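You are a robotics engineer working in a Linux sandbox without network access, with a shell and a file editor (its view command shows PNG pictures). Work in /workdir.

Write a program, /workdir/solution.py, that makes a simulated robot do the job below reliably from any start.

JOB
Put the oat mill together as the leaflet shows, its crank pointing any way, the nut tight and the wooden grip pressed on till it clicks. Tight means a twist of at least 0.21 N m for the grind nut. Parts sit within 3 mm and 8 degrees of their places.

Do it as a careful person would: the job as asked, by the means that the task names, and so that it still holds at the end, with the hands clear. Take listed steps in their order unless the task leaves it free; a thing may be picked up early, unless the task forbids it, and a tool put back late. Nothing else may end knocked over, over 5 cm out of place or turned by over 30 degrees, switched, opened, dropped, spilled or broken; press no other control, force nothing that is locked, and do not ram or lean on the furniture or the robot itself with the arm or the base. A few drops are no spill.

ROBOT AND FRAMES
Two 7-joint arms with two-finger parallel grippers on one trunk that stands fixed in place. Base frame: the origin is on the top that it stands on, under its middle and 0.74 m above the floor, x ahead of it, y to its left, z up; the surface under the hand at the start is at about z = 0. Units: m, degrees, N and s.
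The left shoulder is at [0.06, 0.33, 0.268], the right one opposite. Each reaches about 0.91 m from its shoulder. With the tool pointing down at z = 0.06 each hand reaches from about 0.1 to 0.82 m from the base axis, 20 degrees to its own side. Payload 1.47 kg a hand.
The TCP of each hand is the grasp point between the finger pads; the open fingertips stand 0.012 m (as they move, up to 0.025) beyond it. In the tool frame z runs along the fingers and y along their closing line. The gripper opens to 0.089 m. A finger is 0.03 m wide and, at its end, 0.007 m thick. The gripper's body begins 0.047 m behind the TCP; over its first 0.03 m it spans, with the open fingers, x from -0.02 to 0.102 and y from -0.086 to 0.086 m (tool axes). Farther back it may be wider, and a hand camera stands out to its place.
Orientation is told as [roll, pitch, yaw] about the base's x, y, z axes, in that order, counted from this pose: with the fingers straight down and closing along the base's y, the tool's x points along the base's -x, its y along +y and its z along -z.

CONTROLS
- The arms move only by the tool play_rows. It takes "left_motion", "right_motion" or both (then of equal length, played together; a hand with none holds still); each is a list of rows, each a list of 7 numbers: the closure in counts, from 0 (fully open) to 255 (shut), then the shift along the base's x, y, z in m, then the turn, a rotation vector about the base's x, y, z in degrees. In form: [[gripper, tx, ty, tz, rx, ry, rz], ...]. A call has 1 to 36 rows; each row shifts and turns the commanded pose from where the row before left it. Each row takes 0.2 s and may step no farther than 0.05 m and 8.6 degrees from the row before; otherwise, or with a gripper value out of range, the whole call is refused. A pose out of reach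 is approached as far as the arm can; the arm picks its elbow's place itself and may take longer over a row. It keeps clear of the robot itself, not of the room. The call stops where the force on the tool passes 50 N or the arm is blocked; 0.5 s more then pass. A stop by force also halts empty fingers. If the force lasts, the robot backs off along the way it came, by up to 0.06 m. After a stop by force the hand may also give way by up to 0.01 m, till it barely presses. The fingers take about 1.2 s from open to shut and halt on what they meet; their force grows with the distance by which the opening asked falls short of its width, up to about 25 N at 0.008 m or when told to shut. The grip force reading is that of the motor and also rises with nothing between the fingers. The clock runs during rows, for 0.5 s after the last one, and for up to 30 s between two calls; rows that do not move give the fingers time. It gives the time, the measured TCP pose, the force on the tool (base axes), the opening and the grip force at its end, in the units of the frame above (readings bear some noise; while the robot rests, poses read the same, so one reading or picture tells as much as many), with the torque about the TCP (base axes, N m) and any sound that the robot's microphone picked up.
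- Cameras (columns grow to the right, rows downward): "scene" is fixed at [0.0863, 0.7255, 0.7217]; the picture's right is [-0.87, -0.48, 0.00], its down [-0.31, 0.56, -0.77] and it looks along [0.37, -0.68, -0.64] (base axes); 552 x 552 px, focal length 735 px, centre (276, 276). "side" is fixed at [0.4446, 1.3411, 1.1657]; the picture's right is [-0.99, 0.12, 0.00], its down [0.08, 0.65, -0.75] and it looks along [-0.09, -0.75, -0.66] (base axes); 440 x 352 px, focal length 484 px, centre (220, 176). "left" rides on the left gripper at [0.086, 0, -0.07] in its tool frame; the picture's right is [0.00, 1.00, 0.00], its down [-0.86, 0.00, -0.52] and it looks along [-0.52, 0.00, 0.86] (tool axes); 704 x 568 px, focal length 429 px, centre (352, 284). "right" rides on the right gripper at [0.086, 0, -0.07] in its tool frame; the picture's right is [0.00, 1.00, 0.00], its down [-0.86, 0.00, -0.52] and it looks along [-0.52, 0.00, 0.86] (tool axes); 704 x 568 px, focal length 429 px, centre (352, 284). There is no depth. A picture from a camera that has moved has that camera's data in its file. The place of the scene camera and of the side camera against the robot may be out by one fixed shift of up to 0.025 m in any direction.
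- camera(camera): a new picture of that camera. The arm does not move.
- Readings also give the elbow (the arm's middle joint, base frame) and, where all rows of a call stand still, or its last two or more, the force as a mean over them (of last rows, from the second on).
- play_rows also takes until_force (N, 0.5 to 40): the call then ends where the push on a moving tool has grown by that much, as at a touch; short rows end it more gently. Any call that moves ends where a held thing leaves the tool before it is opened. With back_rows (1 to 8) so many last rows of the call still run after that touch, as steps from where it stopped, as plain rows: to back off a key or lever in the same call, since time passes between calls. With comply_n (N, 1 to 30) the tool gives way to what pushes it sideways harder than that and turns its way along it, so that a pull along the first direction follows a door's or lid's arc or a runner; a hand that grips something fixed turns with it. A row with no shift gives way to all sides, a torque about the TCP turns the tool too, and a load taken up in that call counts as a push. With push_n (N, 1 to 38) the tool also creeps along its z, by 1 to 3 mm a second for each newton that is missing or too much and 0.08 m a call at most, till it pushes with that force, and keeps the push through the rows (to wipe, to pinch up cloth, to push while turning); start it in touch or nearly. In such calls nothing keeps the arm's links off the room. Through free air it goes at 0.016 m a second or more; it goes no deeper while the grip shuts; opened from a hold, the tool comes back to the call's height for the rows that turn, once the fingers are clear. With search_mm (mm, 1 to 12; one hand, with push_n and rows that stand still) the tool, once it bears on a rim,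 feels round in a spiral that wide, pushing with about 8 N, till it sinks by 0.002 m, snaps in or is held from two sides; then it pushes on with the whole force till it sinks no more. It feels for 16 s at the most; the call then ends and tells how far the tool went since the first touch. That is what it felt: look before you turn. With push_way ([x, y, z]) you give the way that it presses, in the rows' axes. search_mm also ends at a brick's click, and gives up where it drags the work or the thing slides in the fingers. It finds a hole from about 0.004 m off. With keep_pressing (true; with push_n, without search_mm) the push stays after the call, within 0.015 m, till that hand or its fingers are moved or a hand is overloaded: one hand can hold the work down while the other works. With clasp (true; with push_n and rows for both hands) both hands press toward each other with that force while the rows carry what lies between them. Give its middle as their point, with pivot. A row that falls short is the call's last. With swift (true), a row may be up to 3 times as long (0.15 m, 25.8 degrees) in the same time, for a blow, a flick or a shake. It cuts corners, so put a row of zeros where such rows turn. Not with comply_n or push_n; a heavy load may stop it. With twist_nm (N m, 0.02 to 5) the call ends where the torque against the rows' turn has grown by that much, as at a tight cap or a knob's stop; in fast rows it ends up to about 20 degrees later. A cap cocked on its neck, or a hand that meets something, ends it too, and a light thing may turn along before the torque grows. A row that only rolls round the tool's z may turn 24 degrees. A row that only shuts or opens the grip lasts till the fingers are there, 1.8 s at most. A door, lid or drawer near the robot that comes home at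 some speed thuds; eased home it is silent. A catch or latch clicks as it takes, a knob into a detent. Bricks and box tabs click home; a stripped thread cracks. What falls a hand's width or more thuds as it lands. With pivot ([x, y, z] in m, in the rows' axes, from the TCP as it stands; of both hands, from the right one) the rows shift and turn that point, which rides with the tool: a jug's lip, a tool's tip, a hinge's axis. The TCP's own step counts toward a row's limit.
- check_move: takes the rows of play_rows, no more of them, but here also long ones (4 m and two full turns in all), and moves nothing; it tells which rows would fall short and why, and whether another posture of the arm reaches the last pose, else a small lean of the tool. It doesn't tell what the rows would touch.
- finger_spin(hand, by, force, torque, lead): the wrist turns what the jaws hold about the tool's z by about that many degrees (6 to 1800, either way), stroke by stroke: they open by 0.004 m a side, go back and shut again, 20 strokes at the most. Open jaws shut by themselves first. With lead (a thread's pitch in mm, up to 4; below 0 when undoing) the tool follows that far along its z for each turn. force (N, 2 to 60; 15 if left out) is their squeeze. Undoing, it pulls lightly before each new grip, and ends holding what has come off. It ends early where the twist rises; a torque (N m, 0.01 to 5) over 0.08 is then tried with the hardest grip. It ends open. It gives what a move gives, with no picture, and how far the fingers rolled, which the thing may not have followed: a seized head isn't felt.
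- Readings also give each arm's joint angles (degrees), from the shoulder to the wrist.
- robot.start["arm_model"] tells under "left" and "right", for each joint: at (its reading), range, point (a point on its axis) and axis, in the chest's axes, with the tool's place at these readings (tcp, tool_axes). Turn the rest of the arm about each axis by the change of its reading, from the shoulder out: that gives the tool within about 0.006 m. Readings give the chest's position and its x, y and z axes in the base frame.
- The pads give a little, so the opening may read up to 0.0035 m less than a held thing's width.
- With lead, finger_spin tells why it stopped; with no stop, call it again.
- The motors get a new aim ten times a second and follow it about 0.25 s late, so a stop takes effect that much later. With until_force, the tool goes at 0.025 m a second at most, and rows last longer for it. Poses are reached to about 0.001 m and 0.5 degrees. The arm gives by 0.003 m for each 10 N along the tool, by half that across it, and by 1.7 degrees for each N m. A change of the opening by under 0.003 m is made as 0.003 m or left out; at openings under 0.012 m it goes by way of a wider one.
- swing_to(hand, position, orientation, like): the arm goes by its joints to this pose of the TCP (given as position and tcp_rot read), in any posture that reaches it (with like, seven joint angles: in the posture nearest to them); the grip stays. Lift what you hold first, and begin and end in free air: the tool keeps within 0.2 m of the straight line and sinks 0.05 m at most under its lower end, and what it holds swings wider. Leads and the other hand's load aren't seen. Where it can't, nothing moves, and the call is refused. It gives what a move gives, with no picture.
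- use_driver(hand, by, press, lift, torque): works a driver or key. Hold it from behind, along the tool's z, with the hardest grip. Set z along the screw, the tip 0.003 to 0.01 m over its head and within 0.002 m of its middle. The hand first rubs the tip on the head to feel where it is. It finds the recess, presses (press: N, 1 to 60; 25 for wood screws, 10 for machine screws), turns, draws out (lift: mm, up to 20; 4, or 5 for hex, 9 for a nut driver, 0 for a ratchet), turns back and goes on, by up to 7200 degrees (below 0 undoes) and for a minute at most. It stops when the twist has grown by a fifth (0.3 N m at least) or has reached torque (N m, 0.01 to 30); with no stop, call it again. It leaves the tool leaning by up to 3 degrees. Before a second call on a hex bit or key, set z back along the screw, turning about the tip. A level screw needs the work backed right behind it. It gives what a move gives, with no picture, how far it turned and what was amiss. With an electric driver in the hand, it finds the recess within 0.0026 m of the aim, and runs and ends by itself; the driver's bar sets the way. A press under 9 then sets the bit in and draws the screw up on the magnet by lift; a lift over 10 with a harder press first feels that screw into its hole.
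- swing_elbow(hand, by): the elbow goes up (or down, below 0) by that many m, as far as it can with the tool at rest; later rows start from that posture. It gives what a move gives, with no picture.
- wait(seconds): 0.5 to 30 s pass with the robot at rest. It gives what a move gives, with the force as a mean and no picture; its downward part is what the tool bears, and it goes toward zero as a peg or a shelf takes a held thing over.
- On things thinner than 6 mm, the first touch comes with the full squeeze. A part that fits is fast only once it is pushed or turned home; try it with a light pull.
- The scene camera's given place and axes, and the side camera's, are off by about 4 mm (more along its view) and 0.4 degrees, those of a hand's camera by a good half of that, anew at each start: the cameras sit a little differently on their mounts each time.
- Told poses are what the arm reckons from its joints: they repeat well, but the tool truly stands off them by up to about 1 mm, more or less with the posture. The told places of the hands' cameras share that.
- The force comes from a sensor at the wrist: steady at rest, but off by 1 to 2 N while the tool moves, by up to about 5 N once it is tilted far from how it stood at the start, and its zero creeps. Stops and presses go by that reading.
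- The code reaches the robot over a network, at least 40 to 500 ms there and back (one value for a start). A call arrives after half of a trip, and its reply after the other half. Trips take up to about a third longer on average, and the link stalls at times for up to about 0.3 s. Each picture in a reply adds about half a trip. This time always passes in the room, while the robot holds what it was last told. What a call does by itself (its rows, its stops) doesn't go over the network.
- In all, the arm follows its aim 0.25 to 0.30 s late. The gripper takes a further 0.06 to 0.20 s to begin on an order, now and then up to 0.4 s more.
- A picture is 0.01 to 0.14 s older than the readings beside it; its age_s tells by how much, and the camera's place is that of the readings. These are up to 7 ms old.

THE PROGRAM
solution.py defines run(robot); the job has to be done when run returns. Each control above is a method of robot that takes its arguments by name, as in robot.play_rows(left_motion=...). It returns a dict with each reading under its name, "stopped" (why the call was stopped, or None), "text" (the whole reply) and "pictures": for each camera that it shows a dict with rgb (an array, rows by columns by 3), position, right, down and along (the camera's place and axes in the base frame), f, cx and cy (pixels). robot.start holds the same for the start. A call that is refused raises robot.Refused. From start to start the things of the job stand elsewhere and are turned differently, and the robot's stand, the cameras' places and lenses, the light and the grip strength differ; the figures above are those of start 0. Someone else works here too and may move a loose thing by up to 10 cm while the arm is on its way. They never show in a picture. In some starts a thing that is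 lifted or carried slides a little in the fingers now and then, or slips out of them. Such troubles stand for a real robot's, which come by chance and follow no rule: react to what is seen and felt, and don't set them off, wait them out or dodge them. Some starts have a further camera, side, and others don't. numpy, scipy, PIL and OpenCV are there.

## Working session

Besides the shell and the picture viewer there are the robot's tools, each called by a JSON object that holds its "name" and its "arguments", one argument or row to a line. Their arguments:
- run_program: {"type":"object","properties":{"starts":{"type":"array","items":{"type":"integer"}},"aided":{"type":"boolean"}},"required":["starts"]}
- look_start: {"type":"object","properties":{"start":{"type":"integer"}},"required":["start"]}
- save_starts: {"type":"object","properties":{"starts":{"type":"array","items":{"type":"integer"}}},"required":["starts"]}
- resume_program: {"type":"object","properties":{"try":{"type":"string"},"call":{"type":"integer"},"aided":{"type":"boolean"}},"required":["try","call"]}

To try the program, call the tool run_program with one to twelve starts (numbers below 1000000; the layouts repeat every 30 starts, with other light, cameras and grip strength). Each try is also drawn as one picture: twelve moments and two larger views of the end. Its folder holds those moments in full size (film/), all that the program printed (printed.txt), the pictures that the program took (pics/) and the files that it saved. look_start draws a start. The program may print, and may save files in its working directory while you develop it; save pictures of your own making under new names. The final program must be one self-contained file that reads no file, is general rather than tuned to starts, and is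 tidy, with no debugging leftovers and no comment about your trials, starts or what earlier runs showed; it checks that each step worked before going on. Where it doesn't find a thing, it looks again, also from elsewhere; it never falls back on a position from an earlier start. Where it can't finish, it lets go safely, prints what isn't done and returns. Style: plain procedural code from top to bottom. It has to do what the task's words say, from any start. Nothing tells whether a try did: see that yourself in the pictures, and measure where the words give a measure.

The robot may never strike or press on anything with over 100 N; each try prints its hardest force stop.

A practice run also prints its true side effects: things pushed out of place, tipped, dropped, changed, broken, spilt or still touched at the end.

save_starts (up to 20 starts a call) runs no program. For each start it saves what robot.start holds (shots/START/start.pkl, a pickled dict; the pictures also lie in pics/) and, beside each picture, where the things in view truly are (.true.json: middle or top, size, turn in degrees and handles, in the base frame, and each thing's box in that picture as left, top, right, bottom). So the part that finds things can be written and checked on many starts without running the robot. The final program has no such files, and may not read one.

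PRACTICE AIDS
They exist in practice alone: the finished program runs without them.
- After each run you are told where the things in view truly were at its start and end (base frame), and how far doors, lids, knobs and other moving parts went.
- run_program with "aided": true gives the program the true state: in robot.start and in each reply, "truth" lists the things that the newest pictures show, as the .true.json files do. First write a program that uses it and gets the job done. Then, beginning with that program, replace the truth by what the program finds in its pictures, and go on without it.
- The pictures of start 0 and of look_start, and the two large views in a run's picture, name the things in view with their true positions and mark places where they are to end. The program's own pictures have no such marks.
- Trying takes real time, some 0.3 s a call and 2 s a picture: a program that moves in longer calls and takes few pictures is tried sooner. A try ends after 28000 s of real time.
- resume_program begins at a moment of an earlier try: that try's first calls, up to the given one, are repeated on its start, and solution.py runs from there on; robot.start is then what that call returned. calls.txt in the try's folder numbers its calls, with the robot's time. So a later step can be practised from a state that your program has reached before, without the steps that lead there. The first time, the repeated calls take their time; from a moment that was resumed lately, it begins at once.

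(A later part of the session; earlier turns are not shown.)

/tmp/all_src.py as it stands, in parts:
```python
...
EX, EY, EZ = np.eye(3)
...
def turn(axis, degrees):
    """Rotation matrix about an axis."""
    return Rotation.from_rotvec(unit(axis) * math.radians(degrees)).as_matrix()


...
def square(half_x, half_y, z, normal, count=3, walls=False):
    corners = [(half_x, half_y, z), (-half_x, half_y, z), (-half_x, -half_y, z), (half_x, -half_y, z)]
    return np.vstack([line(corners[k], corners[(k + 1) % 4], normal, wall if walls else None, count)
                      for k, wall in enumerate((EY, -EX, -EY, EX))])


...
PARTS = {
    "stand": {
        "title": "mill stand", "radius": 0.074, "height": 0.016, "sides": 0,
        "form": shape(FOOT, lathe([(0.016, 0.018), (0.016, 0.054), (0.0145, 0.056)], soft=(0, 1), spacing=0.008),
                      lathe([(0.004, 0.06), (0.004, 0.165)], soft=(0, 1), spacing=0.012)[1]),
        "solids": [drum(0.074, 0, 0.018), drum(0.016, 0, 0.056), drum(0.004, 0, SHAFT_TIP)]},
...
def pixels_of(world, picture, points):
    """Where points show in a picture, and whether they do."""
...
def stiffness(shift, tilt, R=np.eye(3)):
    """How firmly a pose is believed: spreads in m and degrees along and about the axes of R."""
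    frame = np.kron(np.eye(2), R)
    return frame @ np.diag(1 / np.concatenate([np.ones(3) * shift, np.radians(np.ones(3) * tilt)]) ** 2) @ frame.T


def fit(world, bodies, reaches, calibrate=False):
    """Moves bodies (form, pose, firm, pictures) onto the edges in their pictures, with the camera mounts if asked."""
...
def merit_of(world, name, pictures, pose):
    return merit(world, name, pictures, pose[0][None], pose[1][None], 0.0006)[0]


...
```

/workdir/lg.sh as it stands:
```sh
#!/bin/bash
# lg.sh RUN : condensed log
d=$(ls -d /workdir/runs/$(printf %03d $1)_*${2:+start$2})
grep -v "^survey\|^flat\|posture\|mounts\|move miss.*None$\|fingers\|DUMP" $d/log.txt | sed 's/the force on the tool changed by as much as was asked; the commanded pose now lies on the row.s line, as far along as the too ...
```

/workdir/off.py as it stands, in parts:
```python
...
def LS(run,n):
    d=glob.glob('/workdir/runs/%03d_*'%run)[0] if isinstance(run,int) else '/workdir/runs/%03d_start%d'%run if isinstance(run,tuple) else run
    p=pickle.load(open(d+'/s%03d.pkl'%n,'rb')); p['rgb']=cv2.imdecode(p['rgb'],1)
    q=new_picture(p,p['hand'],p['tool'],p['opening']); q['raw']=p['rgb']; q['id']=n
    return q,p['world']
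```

```bash
cd /workdir && cat > t_l.py <<'P'
exec(open('off.py').read())
def log(*a): pass
def errors(Ws,s):
    E=[[] for _ in Ws]; n=len(glob.glob('runs/029_start%d/s*.pkl'%s))
    for k in range(7,min(n,66)):
        p,w=LS((29,s),k)
        if w['held']: continue
        for name in ('bed','collar','nut','hopper'):
            t=w['truth'].get(PARTS[name]['title'])
            if not t or t.get('tilt',0)>0 or name in w['mill'] or t['foot_top_z'][0]>0.011: continue
            pose=(np.array([*t['centre'][:2],round(t['foot_top_z'][0],2)]),turn(EZ,t['yaw']))
            for W,e in zip(Ws,E):
                _,shown,_,loc=pixels_of(W,p,pose[0][None])
                if not shown[0] or loc[0,2]>0.25: continue
                b={'form':PARTS[name]['form'],'pose':pose,'pictures':[p],'firm':stiffness((0.003,0.003,0.0001),(0.02,0.02,3))}
                fit(W,[b],[0.003,0.003,0.002,0.001,0.001])
                if merit_of(W,name,[p],b['pose'])>0.6: e.append(np.linalg.norm(b['pose'][0]-pose[0])*1000)
    return ' | '.join('%d rms %.2f max %.2f'%(len(e),np.sqrt(np.mean(np.square(e))),max(e)) for e in E)
for s in map(int,sys.argv[1:]):
    print(s,errors([LS((29,s),7)[1],LS((29,s),50)[1]],s),flush=True)
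P
(python3 t_l.py 8 10 15 26 > /tmp/a.txt &  python3 t_l.py 27 28 21 22 9 > /tmp/b.txt; wait); cat /tmp/a.txt /tmp/b.txt; ./lg.sh 29 21 | sed -n '/===== grip/,$p' | grep -v "picture\|in hand" | cut -c1-150 | sed -n 12,70p
```

```text
8 25 rms 0.74 max 1.61 | 25 rms 0.99 max 2.18
10 23 rms 0.74 max 1.39 | 23 rms 0.79 max 1.71
15 14 rms 0.75 max 1.49 | 14 rms 1.02 max 2.24
26 23 rms 1.14 max 2.57 | 23 rms 1.07 max 2.25
27 20 rms 0.80 max 1.52 | 20 rms 0.98 max 1.74
28 21 rms 0.72 max 1.34 | 21 rms 0.67 max 1.03
21 26 rms 0.82 max 1.63 | 26 rms 1.03 max 1.98
22 20 rms 0.59 max 1.22 | 20 rms 0.71 max 1.49
9 25 rms 0.65 max 1.57 | 25 rms 1.06 max 2.42
 lower 0.02 None [ 0.2 0.9 -1.5] [ 329.9948 -380.1412 15.2318]
 lower 0.009 r6: TOUCH [ 0.6 1.2 -0.8] [ 330.9948 -378.9412 11.0318]
 look at grip 0.72 [ 330.6 -379.2 10. ] [0. 0. 1.] -0.0 moved 0.4 ERR [-0.4 -1.2 -0. ] tilt 0/0
 grasp grip right (315, 0, True) direct True 0.5 of 455 total 1.02 [ 43. -51. -54. 160. -45. 64. -110.] 0.0887
 look at grip 0.63 [ 330.8 -380. 9.9] [-0.05 0.09 0.99] 0.2 moved 0.8 ERR [-0.9 -0.5 -0.1] tilt 5/0
 look at grip 0.66 [ 329.9 -377.6 10. ] [0. 0. 1.] -0.1 moved 0.9 ERR [-1.1 0.4 -0. ] tilt 0/0
 at grasp None 0.84 0.7 [0.4 0.3 0. ]
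 closed 0.0255 [0.5 0.4 0.1] hold [-0.0502 -0. 34.9104] was y -0.0503610379662886
 lifted 0.0255 [ 0.4 0.2 -0.5]
 fitting room 0.0124 lean 0.0
 mill [(0.88, array([-0.8, 0.9, 0. ])), (0.32, array([ 2.4, -5.6, 0. ]))]
 aim crank 0.07 [329.0617 -71.6979 127.9822] [ 0.2806 0.2031 -0.0178] -0.1 -31.6
 fitting room 0.0118 lean 0.0
 mill [(0.86, array([-0.6, -0. , -0. ])), (0.76, array([-0.6, 0. , -0. ]))]
 aim crank 0.68 [329.2316 -71.7763 128.7253] [ 0.7759 -0.0629 0.7253] -30.5 -0.1
 fitting room 0.0116 lean -0.2
 mill [(0.88, array([-0.8, 0.2, 0. ])), (0.41, array([ 2.6, -5.5, 0. ]))]
 aim crank 0.1 [328.8098 -71.5761 128.1538] [0.3802 0.0297 0.1538] 0.1 -30.5
 fitting room 0.0116 lean -0.3
 mill [(0.86, array([ 0. , -0.4, -0. ])), (0.76, array([ 0. , -0.4, -0. ]))]
 aim crank 0.66 [329.5483 -71.7901 128.6853] [0.7286 0.2112 0.6853] -30.6 0.1
MISHAP the wooden grip can't be lined up
 set down grip lean 0 tilt 0.0 80
 lower 0.02 None [ 0.2 -0.1 -0.2] [ 330.795 -379.6332 14.9528]
 lower 0.009 r8: TOUCH [ 0.3 0.2 -0.2] [ 330.841 -379.8642 9.0514]
 look at grip 0.71 [ 330. -379. 10.] [0. 0. 1.] -0.0 moved 1.2 ERR [-0. 1. -0.] tilt 0/0
 grasp grip right (300, 0, True) direct True 0.5 of 454 total 0.84 [ 43. -51. -55. 160. -45. 64. -95.] 0.0887
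 look at grip 0.62 [ 329.8 -378.9 10. ] [0. 0. 1.] -0.0 moved 0.2 ERR [-0.2 1.1 0. ] tilt 0/0
 look at grip 0.69 [ 329.8 -379. 10. ] [0. 0. 1.] -0.0 moved 0.0 ERR [-0.2 1. -0. ] tilt 0/0
 at grasp None 0.86 0.5 [-0.1 0.3 -0.3]
 closed 0.0255 [ 0. 0.4 -0.1] hold [ 0.3345 -0. 35.2031] was y -0.348824734775946
 lifted 0.0255 [ 0.4 0.3 -0.6]
 fitting room 0.0123 lean 0.1
 mill [(0.86, array([0.4, 0.5, 0. ])), (0.75, array([1.8, 0.4, 0. ]))]
 fitting room 0.0118 lean 5.6
 mill [(0.84, array([ 0.8, -0.3, -0. ])), (0.72, array([ 2.2, -0.2, -0. ]))]
 aim crank 0.68 [331.0791 -71.6683 128.4675] [ 0.4031 -0.0847 0.4675] -30.9 -30.6
 lower 0.011 r7: TOUCH [ 0.2 -0.1 0. ] [ 387.8218 -105.1051 152.5306]
 lower 0.008 r5: TOUCH [ 0.5 0.5 -0.5] [ 388.3218 -105.1051 152.0306]
 SEARCH ['the right tool went since the first touch: [-0.0008, -0.0003, -0.0156]', 'r2: it sank and bears again, or is held from two sides'] [ 388.432
 lower 0.0038 r3: TOUCH [0.3 0.4 0.2] [ 388.7488 -105.4368 135.8347]
 mill [(0.7, array([ 0.1, -0.4, -0. ])), (0.6, array([ 0.1, -0.3, -0. ]))]
 on shaft [(0.84, 135.0), (0.84, 135.1)]
 look at grip 0.84 [ 388.1 -105.7 135. ] [ 0. -0. 1.] 0.0 moved 1.0 ERR [ 0.1 0.3 -2. ] tilt 0/0
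 mill [(0.67, array([-0.1, -0.2, -0. ])), (0.57, array([-0.1, -0.2, -0. ]))]
 on shaft [(0.76, 135.0), (0.76, 134.9)]
 look at grip 0.76 [ 388.1 -105.6 135. ] [ 0. -0. 1.] 0.0 moved 0.1 ERR [ 0.1 0.4 -2. ] tilt 0/0
 lower 0.014 r9: TOUCH [0.2 0.3 0.2] None
 press [ 0.1 -0.1 0.6] [ 388.6 -105.8 192.4] 
 press [-1.4 -1.4 6.2] [ 389.1 -105.5 192.2] 
 press [-1.8 -1.6 10.6] [ 389.1 -105.4 192.1] 
 press [-1.8 -1.6 15. ] [ 389.1 -105.3 192. ] 
 press [-2.3 -0.7 18.1] [ 389.6 -105.4 191.8] 
 press [-1.8 -1.1 21.5] [ 389. -105.7 190.8] snap
 mill [(0.75, array([-0.1, 0. , -0. ])), (0.65, array([-0.1, 0. , -0. ]))]
 on shaft [(0.44, 134.9), (0.43, 132.5)]
 on shaft [(0.44, 134.9), (0.43, 132.5)]
 look at grip 0.59 [ 368.6 -134.1 11.2] [ 0.57 -0.81 0.14] -59.8 moved 144.0 ERR [ -10.2 -42. -137.6] tilt 81/0
MISHAP the wooden grip has not clicked
```

```bash
cd /workdir && wc -l src/*.py && cat mk.sh && cat src/p0_head.py src/p1_arm.py
```

```text
    84 src/p0_head.py
   381 src/p1_arm.py
   189 src/p2_shapes.py
   194 src/p3_vision.py
   322 src/p4_find.py
   671 src/p5_handle.py
   314 src/p6_job.py
    12 src/x_check.py
    55 src/x_close.py
    28 src/x_fine.py
    17 src/x_nut.py
    25 src/x_survey.py
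    25 src/x_swing.py
  2317 total
./build.sh p0_head.py p1_arm.py p2_shapes.py p3_vision.py p4_find.py p5_handle.py p6_job.py
"""Puts the oat mill together: pan, bed stone, sleeve, runner stone, hopper, crank, collar, nut, grip."""
import math

import cv2
import numpy as np
from scipy.spatial.transform import Rotation
import os, pickle, time  #DBG

EX, EY, EZ = np.eye(3)
HANDS = ("left", "right")
SIDE = {"left": -1, "right": 1}
TOOL_DOWN = np.diag([-1.0, 1.0, -1.0])
CAMERA_ON_TOOL = np.array([0.086, 0.0, -0.07])
FULL_OPENING = 0.0887


class Trouble(Exception):
    """A step did not work; the text says which."""


# ---------------------------------------------------------------- geometry

def turn(axis, degrees):
    """Rotation matrix about an axis."""
    return Rotation.from_rotvec(unit(axis) * math.radians(degrees)).as_matrix()


def unit(v):
    v = np.asarray(v, float)
    return v / np.maximum(np.linalg.norm(v, axis=-1, keepdims=True), 1e-12)


def angle_between(a, b):
    return math.degrees(math.acos(np.clip(unit(a) @ unit(b), -1, 1)))


def rotvec(R):
    return Rotation.from_matrix(R).as_rotvec()


def from_rotvec(v):
    return Rotation.from_rotvec(v).as_matrix()


def upright_to(axis):
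    """The smallest rotation that takes the vertical to this axis."""
    normal = np.cross(EZ, axis)
    return turn(normal if np.linalg.norm(normal) > 1e-9 else EX, angle_between(EZ, axis))


def heading(v):
    return math.degrees(math.atan2(v[1], v[0]))


def wrap(degrees, period=360.0):
    return (degrees + period / 2) % period - period / 2


def tool_rotation(yaw, lean=0.0):
    """Fingers down; lean tips the hand about its closing line so that the camera rises."""
    return turn(EZ, yaw) @ turn(EY, lean) @ TOOL_DOWN


def compose(a, b):
    """Pose b, given in the frame of pose a. A pose is (position, rotation)."""
    return a[0] + a[1] @ b[0], a[1] @ b[1]


def invert(a):
    return -a[1].T @ a[0], a[1].T


def shifted(pose, shift):
    return pose[0] + np.asarray(shift, float), pose[1]


def nudged(pose, step):
    return pose[0] + step[:3], from_rotvec(step[3:]) @ pose[1]


def difference(pose, reference):
    return np.concatenate([pose[0] - reference[0], rotvec(pose[1] @ reference[1].T)])


# ---------------------------------------------------------------- the arms' kinematics and clearance

def forward(model, joints):
    """Joint points, joint axes, TCP and tool rotation for each row of joint angles."""
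    change = np.radians(np.atleast_2d(joints) - model["at"])
    R = np.tile(np.eye(3), (len(change), 1, 1))
    t = np.tile(model["chest"], (len(change), 1))
    points, axes = [], []
    for j, (axis, point) in enumerate(zip(model["axis"], model["point"])):
        K = np.cross(np.eye(3), axis)
        points.append(R @ point + t)
        axes.append(R @ axis)
        a = change[:, j, None, None]
        R = R @ (np.eye(3) + np.sin(a) * K + (1 - np.cos(a)) * (K @ K))
        t = points[-1] - R @ point
    return np.stack(points, 1), np.stack(axes, 1), R @ model["tcp"] + t, R @ model["tool_axes"].T


def inverse(model, position, rotation, joints, rounds):
    """Least joint change that reaches the poses; also the miss and how far each is from a singular posture."""
    joints = np.array(joints, float)
    for _ in range(rounds):
        points, axes, tcp, R = forward(model, joints)
        miss = np.hstack([position - tcp, 0.2 * rotvec(rotation @ R.transpose(0, 2, 1))])
        J = np.concatenate([np.cross(axes, tcp[:, None] - points), 0.2 * axes], 2)
        JJ = J.transpose(0, 2, 1) @ J
        step = (J @ np.linalg.solve(JJ + 1e-4 * np.eye(6), miss[..., None]))[..., 0]
        joints += np.degrees(step * np.minimum(1, 0.6 / (np.abs(step).max(1, keepdims=True) + 1e-9)))
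    return joints, np.linalg.norm(miss, axis=1), np.sqrt(np.maximum(np.linalg.eigvalsh(JJ)[:, 0], 0))


ARM_RADII = np.array([0.05] * 5 + [0.048] * 5 + [0.05, 0.05, 0.045, 0.043, 0.04, 0.036, 0.036, 0.042, 0.042, 0.04])
UPPER_ARM, WRIST = slice(0, 9), slice(14, 20)


def arm_spheres(hand, points, axes, R):
    """Centres of the spheres that cover an arm, from its foot to its wrist."""
    s = SIDE[hand]
    shoulder, elbow, wrist = points[:, 1], points[:, 3], points[:, 4]
    upper, fore = s * axes[:, 2], s * axes[:, 4]
    at_shoulder, at_elbow, at_wrist = s * axes[:, 1], s * axes[:, 3], s * axes[:, 5]
    centres = [shoulder * [1, 1, k] for k in (0.1, 0.33, 0.55, 0.78, 1)]
    centres += [shoulder + 0.07 * at_shoulder, shoulder + 0.06 * at_shoulder + 0.08 * upper,
                shoulder + 0.14 * upper, shoulder + 0.22 * upper,
                elbow + 0.025 * at_elbow, elbow - 0.07 * at_elbow,
                wrist - 0.25 * fore - 0.07 * at_elbow, wrist - 0.22 * fore, wrist - 0.16 * fore,
                wrist - 0.11 * fore - 0.015 * at_wrist, wrist - 0.07 * fore - 0.06 * at_wrist,
                wrist - 0.06 * at_wrist, wrist,
                points[:, 6] - 0.11 * R[:, :, 2], points[:, 6] - 0.05 * R[:, :, 2]]
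    return np.stack(centres, 1)


def fingertip(opening):
    """How far the fingertips stand beyond the TCP."""
    return math.sqrt(0.055 ** 2 - (opening / 2 - 0.009) ** 2) - 0.03


def hand_spheres(opening):
    """Spheres (x, y, z, radius) that cover the gripper and its camera, in the tool frame."""
    tip, half = fingertip(opening), opening / 2
    balls = [(0.094, 0, -0.085, 0.021), (0.075, 0, -0.099, 0.007), (0.062, 0, -0.107, 0.007),
             (0.049, 0, -0.115, 0.007), (0, 0, -0.072, 0.022), (0, 0, -0.054, 0.007)]
    for s in (-1, 1):
        balls += [(x, s * (half + 0.0035), tip - z, 0.0035)
                  for x in (-0.012, -0.004, 0.004, 0.012) for z in (0.003, 0.011, 0.02, 0.03, 0.04)]
        balls += [(x, s * (half + 0.007), tip - z, 0.006) for x in (-0.005, 0.005) for z in (0.016, 0.027, 0.038)]
        balls += [(0, s * (half + 0.012), tip - 0.05, 0.014), (0, s * (half + 0.03), tip - 0.07, 0.011),
                  (0, s * max(0.048, half + 0.034), -0.07, 0.011), (0, s * 0.03, -0.075, 0.026),
                  (0, s * 0.02, -0.105, 0.033), (0, s * 0.01, -0.145, 0.042)]
        balls += [(x, s * y, -0.06, 0.012) for x in (-0.013, 0.013) for y in (0.014, 0.042)]
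        balls += [(s * (0.022 + 0.0018 * k), 0, -0.052 - 0.009 * k, 0.006) for k in range(6)]
        balls += [(-0.049, s * 0.007, z, 0.012) for z in (-0.092, -0.114)]
    return np.array(balls)


def tube(centre, R, outer, height, inner=-1.0, gap=0.0):
    """A cylinder about the z of R, hollow if inner is given; gap is the distance to keep from it."""
    return {"centre": np.asarray(centre, float), "R": R, "half": np.array([outer, inner, height / 2]),
            "round": True, "gap": gap}


def block(centre, R, size, gap=0.0):
    return {"centre": np.asarray(centre, float), "R": R, "half": np.asarray(size) / 2, "round": False, "gap": gap}


def clearance(centres, radii, solids):
    """For each set of spheres, the least distance to any of the solids."""
    least = np.full(len(centres), 1.0)
    low = centres.min((0, 1)) - 0.1
    high = centres.max((0, 1)) + 0.1
    for solid in solids:
        a, b, c = solid["half"]
        reach = np.abs(solid["R"]) @ ((a, a, c) if solid["round"] else (a, b, c))
        if np.any(solid["centre"] + reach < low) or np.any(solid["centre"] - reach > high):
            continue
        local = (centres - solid["centre"]) @ solid["R"]
        if solid["round"]:
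            r = np.hypot(local[..., 0], local[..., 1])
            out = [np.maximum(r - a, b - r), np.abs(local[..., 2]) - c]
        else:
            out = [np.abs(local[..., k]) - h for k, h in enumerate((a, b, c))]
        distance = np.sqrt(sum(np.maximum(o, 0) ** 2 for o in out)) + np.minimum(np.maximum.reduce(out), 0)
        least = np.minimum(least, (distance - radii).min(1) - solid["gap"])
    return least


def sphere_gap(a, radii_a, b, radii_b):
    squared = (a * a).sum(-1)[:, :, None] + (b * b).sum(-1)[:, None] - 2 * a @ b.transpose(0, 2, 1)
    return (np.sqrt(np.maximum(squared, 0)) - radii_a[:, None] - radii_b).min((1, 2))


def hand_clearance(positions, rotations, balls, solids):
    return clearance(balls[:, :3] @ rotations.transpose(0, 2, 1) + positions[:, None], balls[:, 3], solids)


def other_hand(hand):
    return HANDS[1 - HANDS.index(hand)]


def arm_clearance(world, hand, joints, balls, solids):
    """Least distance of the arm's links to the solids, and of arm and hand to the robot itself."""
    points, axes, tcp, R = forward(world["model"][hand], joints)
    links = arm_spheres(hand, points, axes, R)
    large = balls[balls[:, 3] > 0.01]
    far_end = np.concatenate([links[:, WRIST], large[:, :3] @ R.transpose(0, 2, 1) + tcp[:, None]], 1)
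    far_radii = np.concatenate([ARM_RADII[WRIST], large[:, 3]])
    shy = np.where(np.arange(len(far_radii)) < 6, 0.033, 0.021)
    least = np.minimum(clearance(links[:, 5:], ARM_RADII[5:], solids),
                       sphere_gap(far_end, far_radii + shy, links[:, UPPER_ARM], ARM_RADII[UPPER_ARM]))
    least = np.minimum(least, sphere_gap(far_end[:, 6:], far_radii[6:], links[:, 9:14], ARM_RADII[9:14]))
    other = other_hand(hand)
    points, axes, tcp, R = forward(world["model"][other], joints_of(world, other))
    body = hand_spheres(FULL_OPENING)
    body = body[body[:, 3] > 0.005]
    its = np.concatenate([arm_spheres(other, points, axes, R), (body[:, :3] @ R[0].T + tcp)[None]], 1)
    mine = np.concatenate([links[:, 5:14], far_end], 1)
    return np.minimum(least, sphere_gap(mine, np.concatenate([ARM_RADII[5:14], far_radii]),
                                        its, np.concatenate([ARM_RADII, body[:, 3]])) - 0.022)


def joint_strain(model, joints):
    """Zero for postures well inside the joint ranges, large near their ends."""
    low, high = model["range"].T
    room = np.minimum(joints - low, high - joints)
    comfort = np.array([40, 35, 40, 20, 40, 30, 45])
    return (np.maximum(1 - room / comfort, 0) ** 2).sum(1) * 4 + 100.0 * (room < comfort * 0.25).any(1)


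def posture_seeds(world, hand, position):
    """Starting guesses that cover the elbow's and the wrist's choices."""
    azimuth = SIDE[hand] * heading(position - world["model"][hand]["point"][0])
    return np.array([[azimuth - 0.8 * swivel, -10, swivel, 135, roll, bend, 0]
                     for swivel in (-75, -35, 0, 35, 75)
                     for roll, bend in ((0, 55), (-80, 45), (80, 45), (-110, -25), (110, -25))])


def best_postures(world, hand, routes, costs, balls, solids, count=3):
    """Ranks routes (equally long lists of tool poses) with the posture in which each should begin."""
    model, now = world["model"][hand], joints_of(world, hand)
    seeds = [np.vstack([posture_seeds(world, hand, route[0][0]), now]) for route in routes]
    which = np.repeat(np.arange(len(routes)), len(seeds[0]))
    positions = np.array([[p for p, _ in route] for route in routes])
    rotations = np.array([[R for _, R in route] for route in routes])
    joints = np.vstack(seeds)
    facing = forward(model, joints)[3].transpose(0, 2, 1) @ rotations[which, 0]
    joints[:, 6] += SIDE[hand] * np.degrees(np.arctan2(facing[:, 1, 0], facing[:, 0, 0]))
    first = joints = wrap(inverse(model, positions[which, 0], rotations[which, 0], joints, 22)[0])
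    total = np.asarray(costs, float)[which] + np.abs(first - now) @ np.array([2, 2, 2, 1, 2, 1, 1]) / 900
    total += 1.0 * (first[:, 5] < 0)
    for barred in world["barred"][hand]:
        total += 6.0 * (np.abs(first - barred).max(1) < 25)
    worst = np.zeros(len(which))
    for k in range(positions.shape[1]):
        before = joints
        joints, miss, manipulability = inverse(model, positions[which, k], rotations[which, k], joints, 5)
        room = arm_clearance(world, hand, joints, balls, solids)
        strain = joint_strain(model, joints) + (np.maximum(1 - room / 0.04, 0) * 1.5) ** 2
        strain += np.maximum(0.05 - manipulability, 0) * 50 + (joints[:, 2] / 120) ** 2 * 0.4
        strain += 100.0 * ((miss > 0.001) | (room < 0.004) | (np.abs(joints - before).max(1) > 45))
        worst = np.maximum(worst, strain)
        keep = worst < 50
        which, first, joints, total, worst = which[keep], first[keep], joints[keep], total[keep], worst[keep]
        if not len(which):
            return []
    ranked = []
    for k in np.argsort(total + worst):
        if all(which[k] != index or np.abs(first[k] - q).max() > 40 for _, index, q in ranked):
            ranked.append((total[k] + worst[k], which[k], first[k]))
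            if len(ranked) == count:
                break
    return ranked


def joint_path(world, hand, goal, balls, solids):
    """Postures that lead to the goal with room all along the way, or None."""
    model, start = world["model"][hand], joints_of(world, hand)

    def room_along(*stops):
        joints = np.vstack([np.linspace(a, b, 3 + int(np.abs(b - a).max() / 5)) for a, b in zip(stops, stops[1:])])
        _, _, tcp, R = forward(model, joints)
        room = np.minimum(hand_clearance(tcp, R, balls, solids), arm_clearance(world, hand, joints, balls, solids))
        from_ends = np.minimum(np.abs(joints - start).max(1), np.abs(joints - goal).max(1))
        wanted = np.minimum(0.022, min(room[0], room[-1]) - 0.002 + from_ends * 0.0006)
        return (room - wanted).min() >= 0

    if room_along(start, goal):
        return [goal]
    rng = np.random.default_rng(0)
    low, high = model["range"].T
    for spread in (8, 16, 28, 45):
        for _ in range(30):
            offset = rng.normal(0, spread, 7)
            share = rng.uniform(0, 0.5, 7)
            stops = [np.clip(start + (goal - start) * s + offset, low + 8, high - 8) for s in (share, 1 - share)]
            if room_along(start, *stops, goal):
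                return stops + [goal]
    return None


# ---------------------------------------------------------------- moving

def joints_of(world, hand):
    return np.array(world["reading"][hand + "_joint angles"], float)


def tool_pose(world, hand):
    reading = world["reading"]
    R = Rotation.from_euler("xyz", reading[hand + "_tcp_rot"], degrees=True).as_matrix() @ TOOL_DOWN
    return np.array(reading[hand + "_position"], float), R


def force_on(world, hand):
    return np.array(world["reading"][hand + "_force"], float)


def opening_of(world, hand):
    return world["reading"][hand + "_grip_width"]


def play(robot, world, hand, rows, **options):
    """Plays rows and keeps track of the pose that the arm is told to hold; tells why they stopped, if they did."""
    stop, aim = None, world["aim"][hand]
    while rows and not stop:
        reply = robot.play_rows(**{hand + "_motion": rows[:36]}, **options)
        take_reply(world, reply)
        raw(world, rows[0], len(rows), options)  #DBG
        start, stop, tool = aim[0], reply["stopped"], tool_pose(world, hand)
        for row in rows[:36]:
            aim = nudged(aim, np.array([*row[1:4], *np.radians(row[4:])]))
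        if stop:
            way = unit(aim[0] - start)
            aim = start + way * (way @ (tool[0] - start)), aim[1]
        off = difference(aim, tool)
        if "push_n" in options or np.linalg.norm(off[:3]) > 0.003 or np.linalg.norm(off[3:]) > 0.02:
            aim = tool
        world["aim"][hand], rows = aim, rows[36:]
    return stop


def take_reply(world, reply):
    world["reading"] = reply
    world["heard"] += str(reply.get("heard") or "")


def rows_along(world, hand, poses, step):
    """Rows that take the tool through these poses in straight lines."""
    rows = []
    for start, end in zip([world["aim"][hand], *poses], poses):
        change = difference(end, start)
        shift, spin = change[:3], np.degrees(change[3:])
        count = max(1, math.ceil(np.linalg.norm(shift) / step), math.ceil(np.linalg.norm(spin) / 7))
        rows += [[world["closure"][hand], *map(float, shift / count), *map(float, spin / count)]] * count
    return rows


def can_follow(robot, world, hand, *poses):
    """Whether the arm would get through these poses from where it is; if not, its posture is noted."""
    reply = robot.check_move(**{hand + "_motion": rows_along(world, hand, poses, 0.02)[:36]})
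    if hand + " hand would fall short" in reply:
        log("    CHECK", reply["text"][:200])  #DBG
        world["barred"][hand].append(joints_of(world, hand))
        return False
    return True


def move(robot, world, hand, pose, step=0.025, **options):
    """A straight move of the tool; tells why it did not arrive, if it didn't."""
    stop = play(robot, world, hand, rows_along(world, hand, [pose], step), **options)
    log("    move miss", (difference(tool_pose(world, hand), pose) * (1000, 1000, 1000, 57, 57, 57)).round(1), stop and stop[:90])  #DBG
    short = difference(tool_pose(world, hand), pose)
    return stop or ("fell short" if np.linalg.norm(short[:3]) > 0.003 or np.linalg.norm(short[3:]) > 0.035 else None)


def swing_step(robot, world, hand, joints):
    """One swing to a posture, in halves if it is refused as a whole; tells whether it arrived."""
    _, _, tcp, R = forward(world["model"][hand], joints)
    angles = Rotation.from_matrix(R[0] @ TOOL_DOWN).as_euler("xyz", degrees=True)
    try:
        take_reply(world, robot.swing_to(hand=hand, position=tcp[0].tolist(), orientation=angles.tolist(),
                                         like=joints.tolist()))
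    except robot.Refused:
        now = joints_of(world, hand)
        log("swing refused", now.round(), joints.round())  #DBG
        return np.abs(joints - now).max() > 12 and swing_step(robot, world, hand, (now + joints) / 2) and \
            np.abs(joints - joints_of(world, hand)).max() < 0.8 * np.abs(joints - now).max() and \
            swing_step(robot, world, hand, joints)
    arrived = np.linalg.norm(tool_pose(world, hand)[0] - tcp[0]) < 0.002
    world["aim"][hand] = (tcp[0], R[0]) if arrived else tool_pose(world, hand)
    raw(world, "swing", (difference(tool_pose(world, hand), (tcp[0], R[0])) * 1000).round(1))  #DBG
    if world["reading"]["stopped"] or np.abs(joints_of(world, hand) - joints).max() > 20: log("swing off", world["reading"]["stopped"], joints, joints_of(world, hand))  #DBG
    return not world["reading"]["stopped"] and np.abs(joints_of(world, hand) - joints).max() < 20


def swing(robot, world, hand, path):
    """Follows a list of postures in short swings; tells whether it arrived. A goal that the arm shuns is noted."""
    world["parked"].discard(hand)
    for goal in path:
        start = joints_of(world, hand)
        count = math.ceil(np.max(np.abs(goal - start) / (40, 40, 40, 40, 55, 55, 100)))
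        for joints in np.linspace(start, goal, count + 1)[1:]:
            if not swing_step(robot, world, hand, joints):
                world["barred"][hand] += [path[-1]] * (not world["reading"]["stopped"])
                return False
    return True


def plan(world, hand, routes, costs, balls, solids):
    """The best route that the arm can reach and follow, as (cost, index, postures that lead to it), or None."""
    order, ranked = np.argsort(costs), []
    for batch in np.split(order[:330], (30, 90, 190)):
        if len(batch) and not (len(ranked) > 2 and ranked[0][0] < costs[batch[0]] + 1.0):
            found = best_postures(world, hand, [routes[k] for k in batch], np.asarray(costs)[batch], balls, solids, 4)
            ranked = sorted(ranked + [(cost, batch[k], posture) for cost, k, posture in found], key=lambda r: r[0])
    for cost, index, posture in ranked[:6]:
        path = joint_path(world, hand, posture, balls, solids)
        log("  posture", hand, round(cost, 2), round(costs[index], 2), posture.round(), "path", path and len(path))  #DBG
        if path:
            return cost, index, path
    return None


def closure_for(opening):
    return int(np.clip(round(255 * (1 - opening / FULL_OPENING)), 0, 255))


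def set_fingers(robot, world, hand, opening):
    world["closure"][hand] = closure_for(opening)
    play(robot, world, hand, [[world["closure"][hand], 0, 0, 0, 0, 0, 0]])
    log("    fingers", opening, world["closure"][hand], opening_of(world, hand))  #DBG


def set_opening(robot, world, hand, opening):
    if world["closure"][hand] != closure_for(opening):
        set_fingers(robot, world, hand, opening)


def new_world(robot):
    models = {}
    for hand in HANDS:
        told = robot.start["arm_model"][hand]
        model = {key: np.array(told[key], float) for key in ("at", "range", "point", "axis", "tcp", "tool_axes")}
        model["axis"] = unit(model["axis"])
        model["chest"] = np.array(robot.start["chest position"], float)
        models[hand] = model
    world = {"model": models, "reading": robot.start, "heard": "", "closure": {hand: 0 for hand in HANDS},
             "mount": {hand: (np.zeros(3), np.eye(3)) for hand in HANDS}, "boards": [], "poses": {}, "mill": ["stand"],
             "false leads": {}, "last seen": {}, "fast": set(), "evidence": [], "parked": set(), "held": None,
             "barred": {hand: [] for hand in HANDS}, "misses": []}
    world["aim"] = {hand: tool_pose(world, hand) for hand in HANDS}
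    return world


def log(*a):  #DBG
    np.set_printoptions(precision=4, suppress=True, linewidth=200)  #DBG
    print(*a, file=open("log.txt", "a"))  #DBG


def raw(world, *a):  #DBG
    print("-----", *a, "\n" + world["reading"]["text"][:1500], file=open("raw.txt", "a"))  #DBG
```

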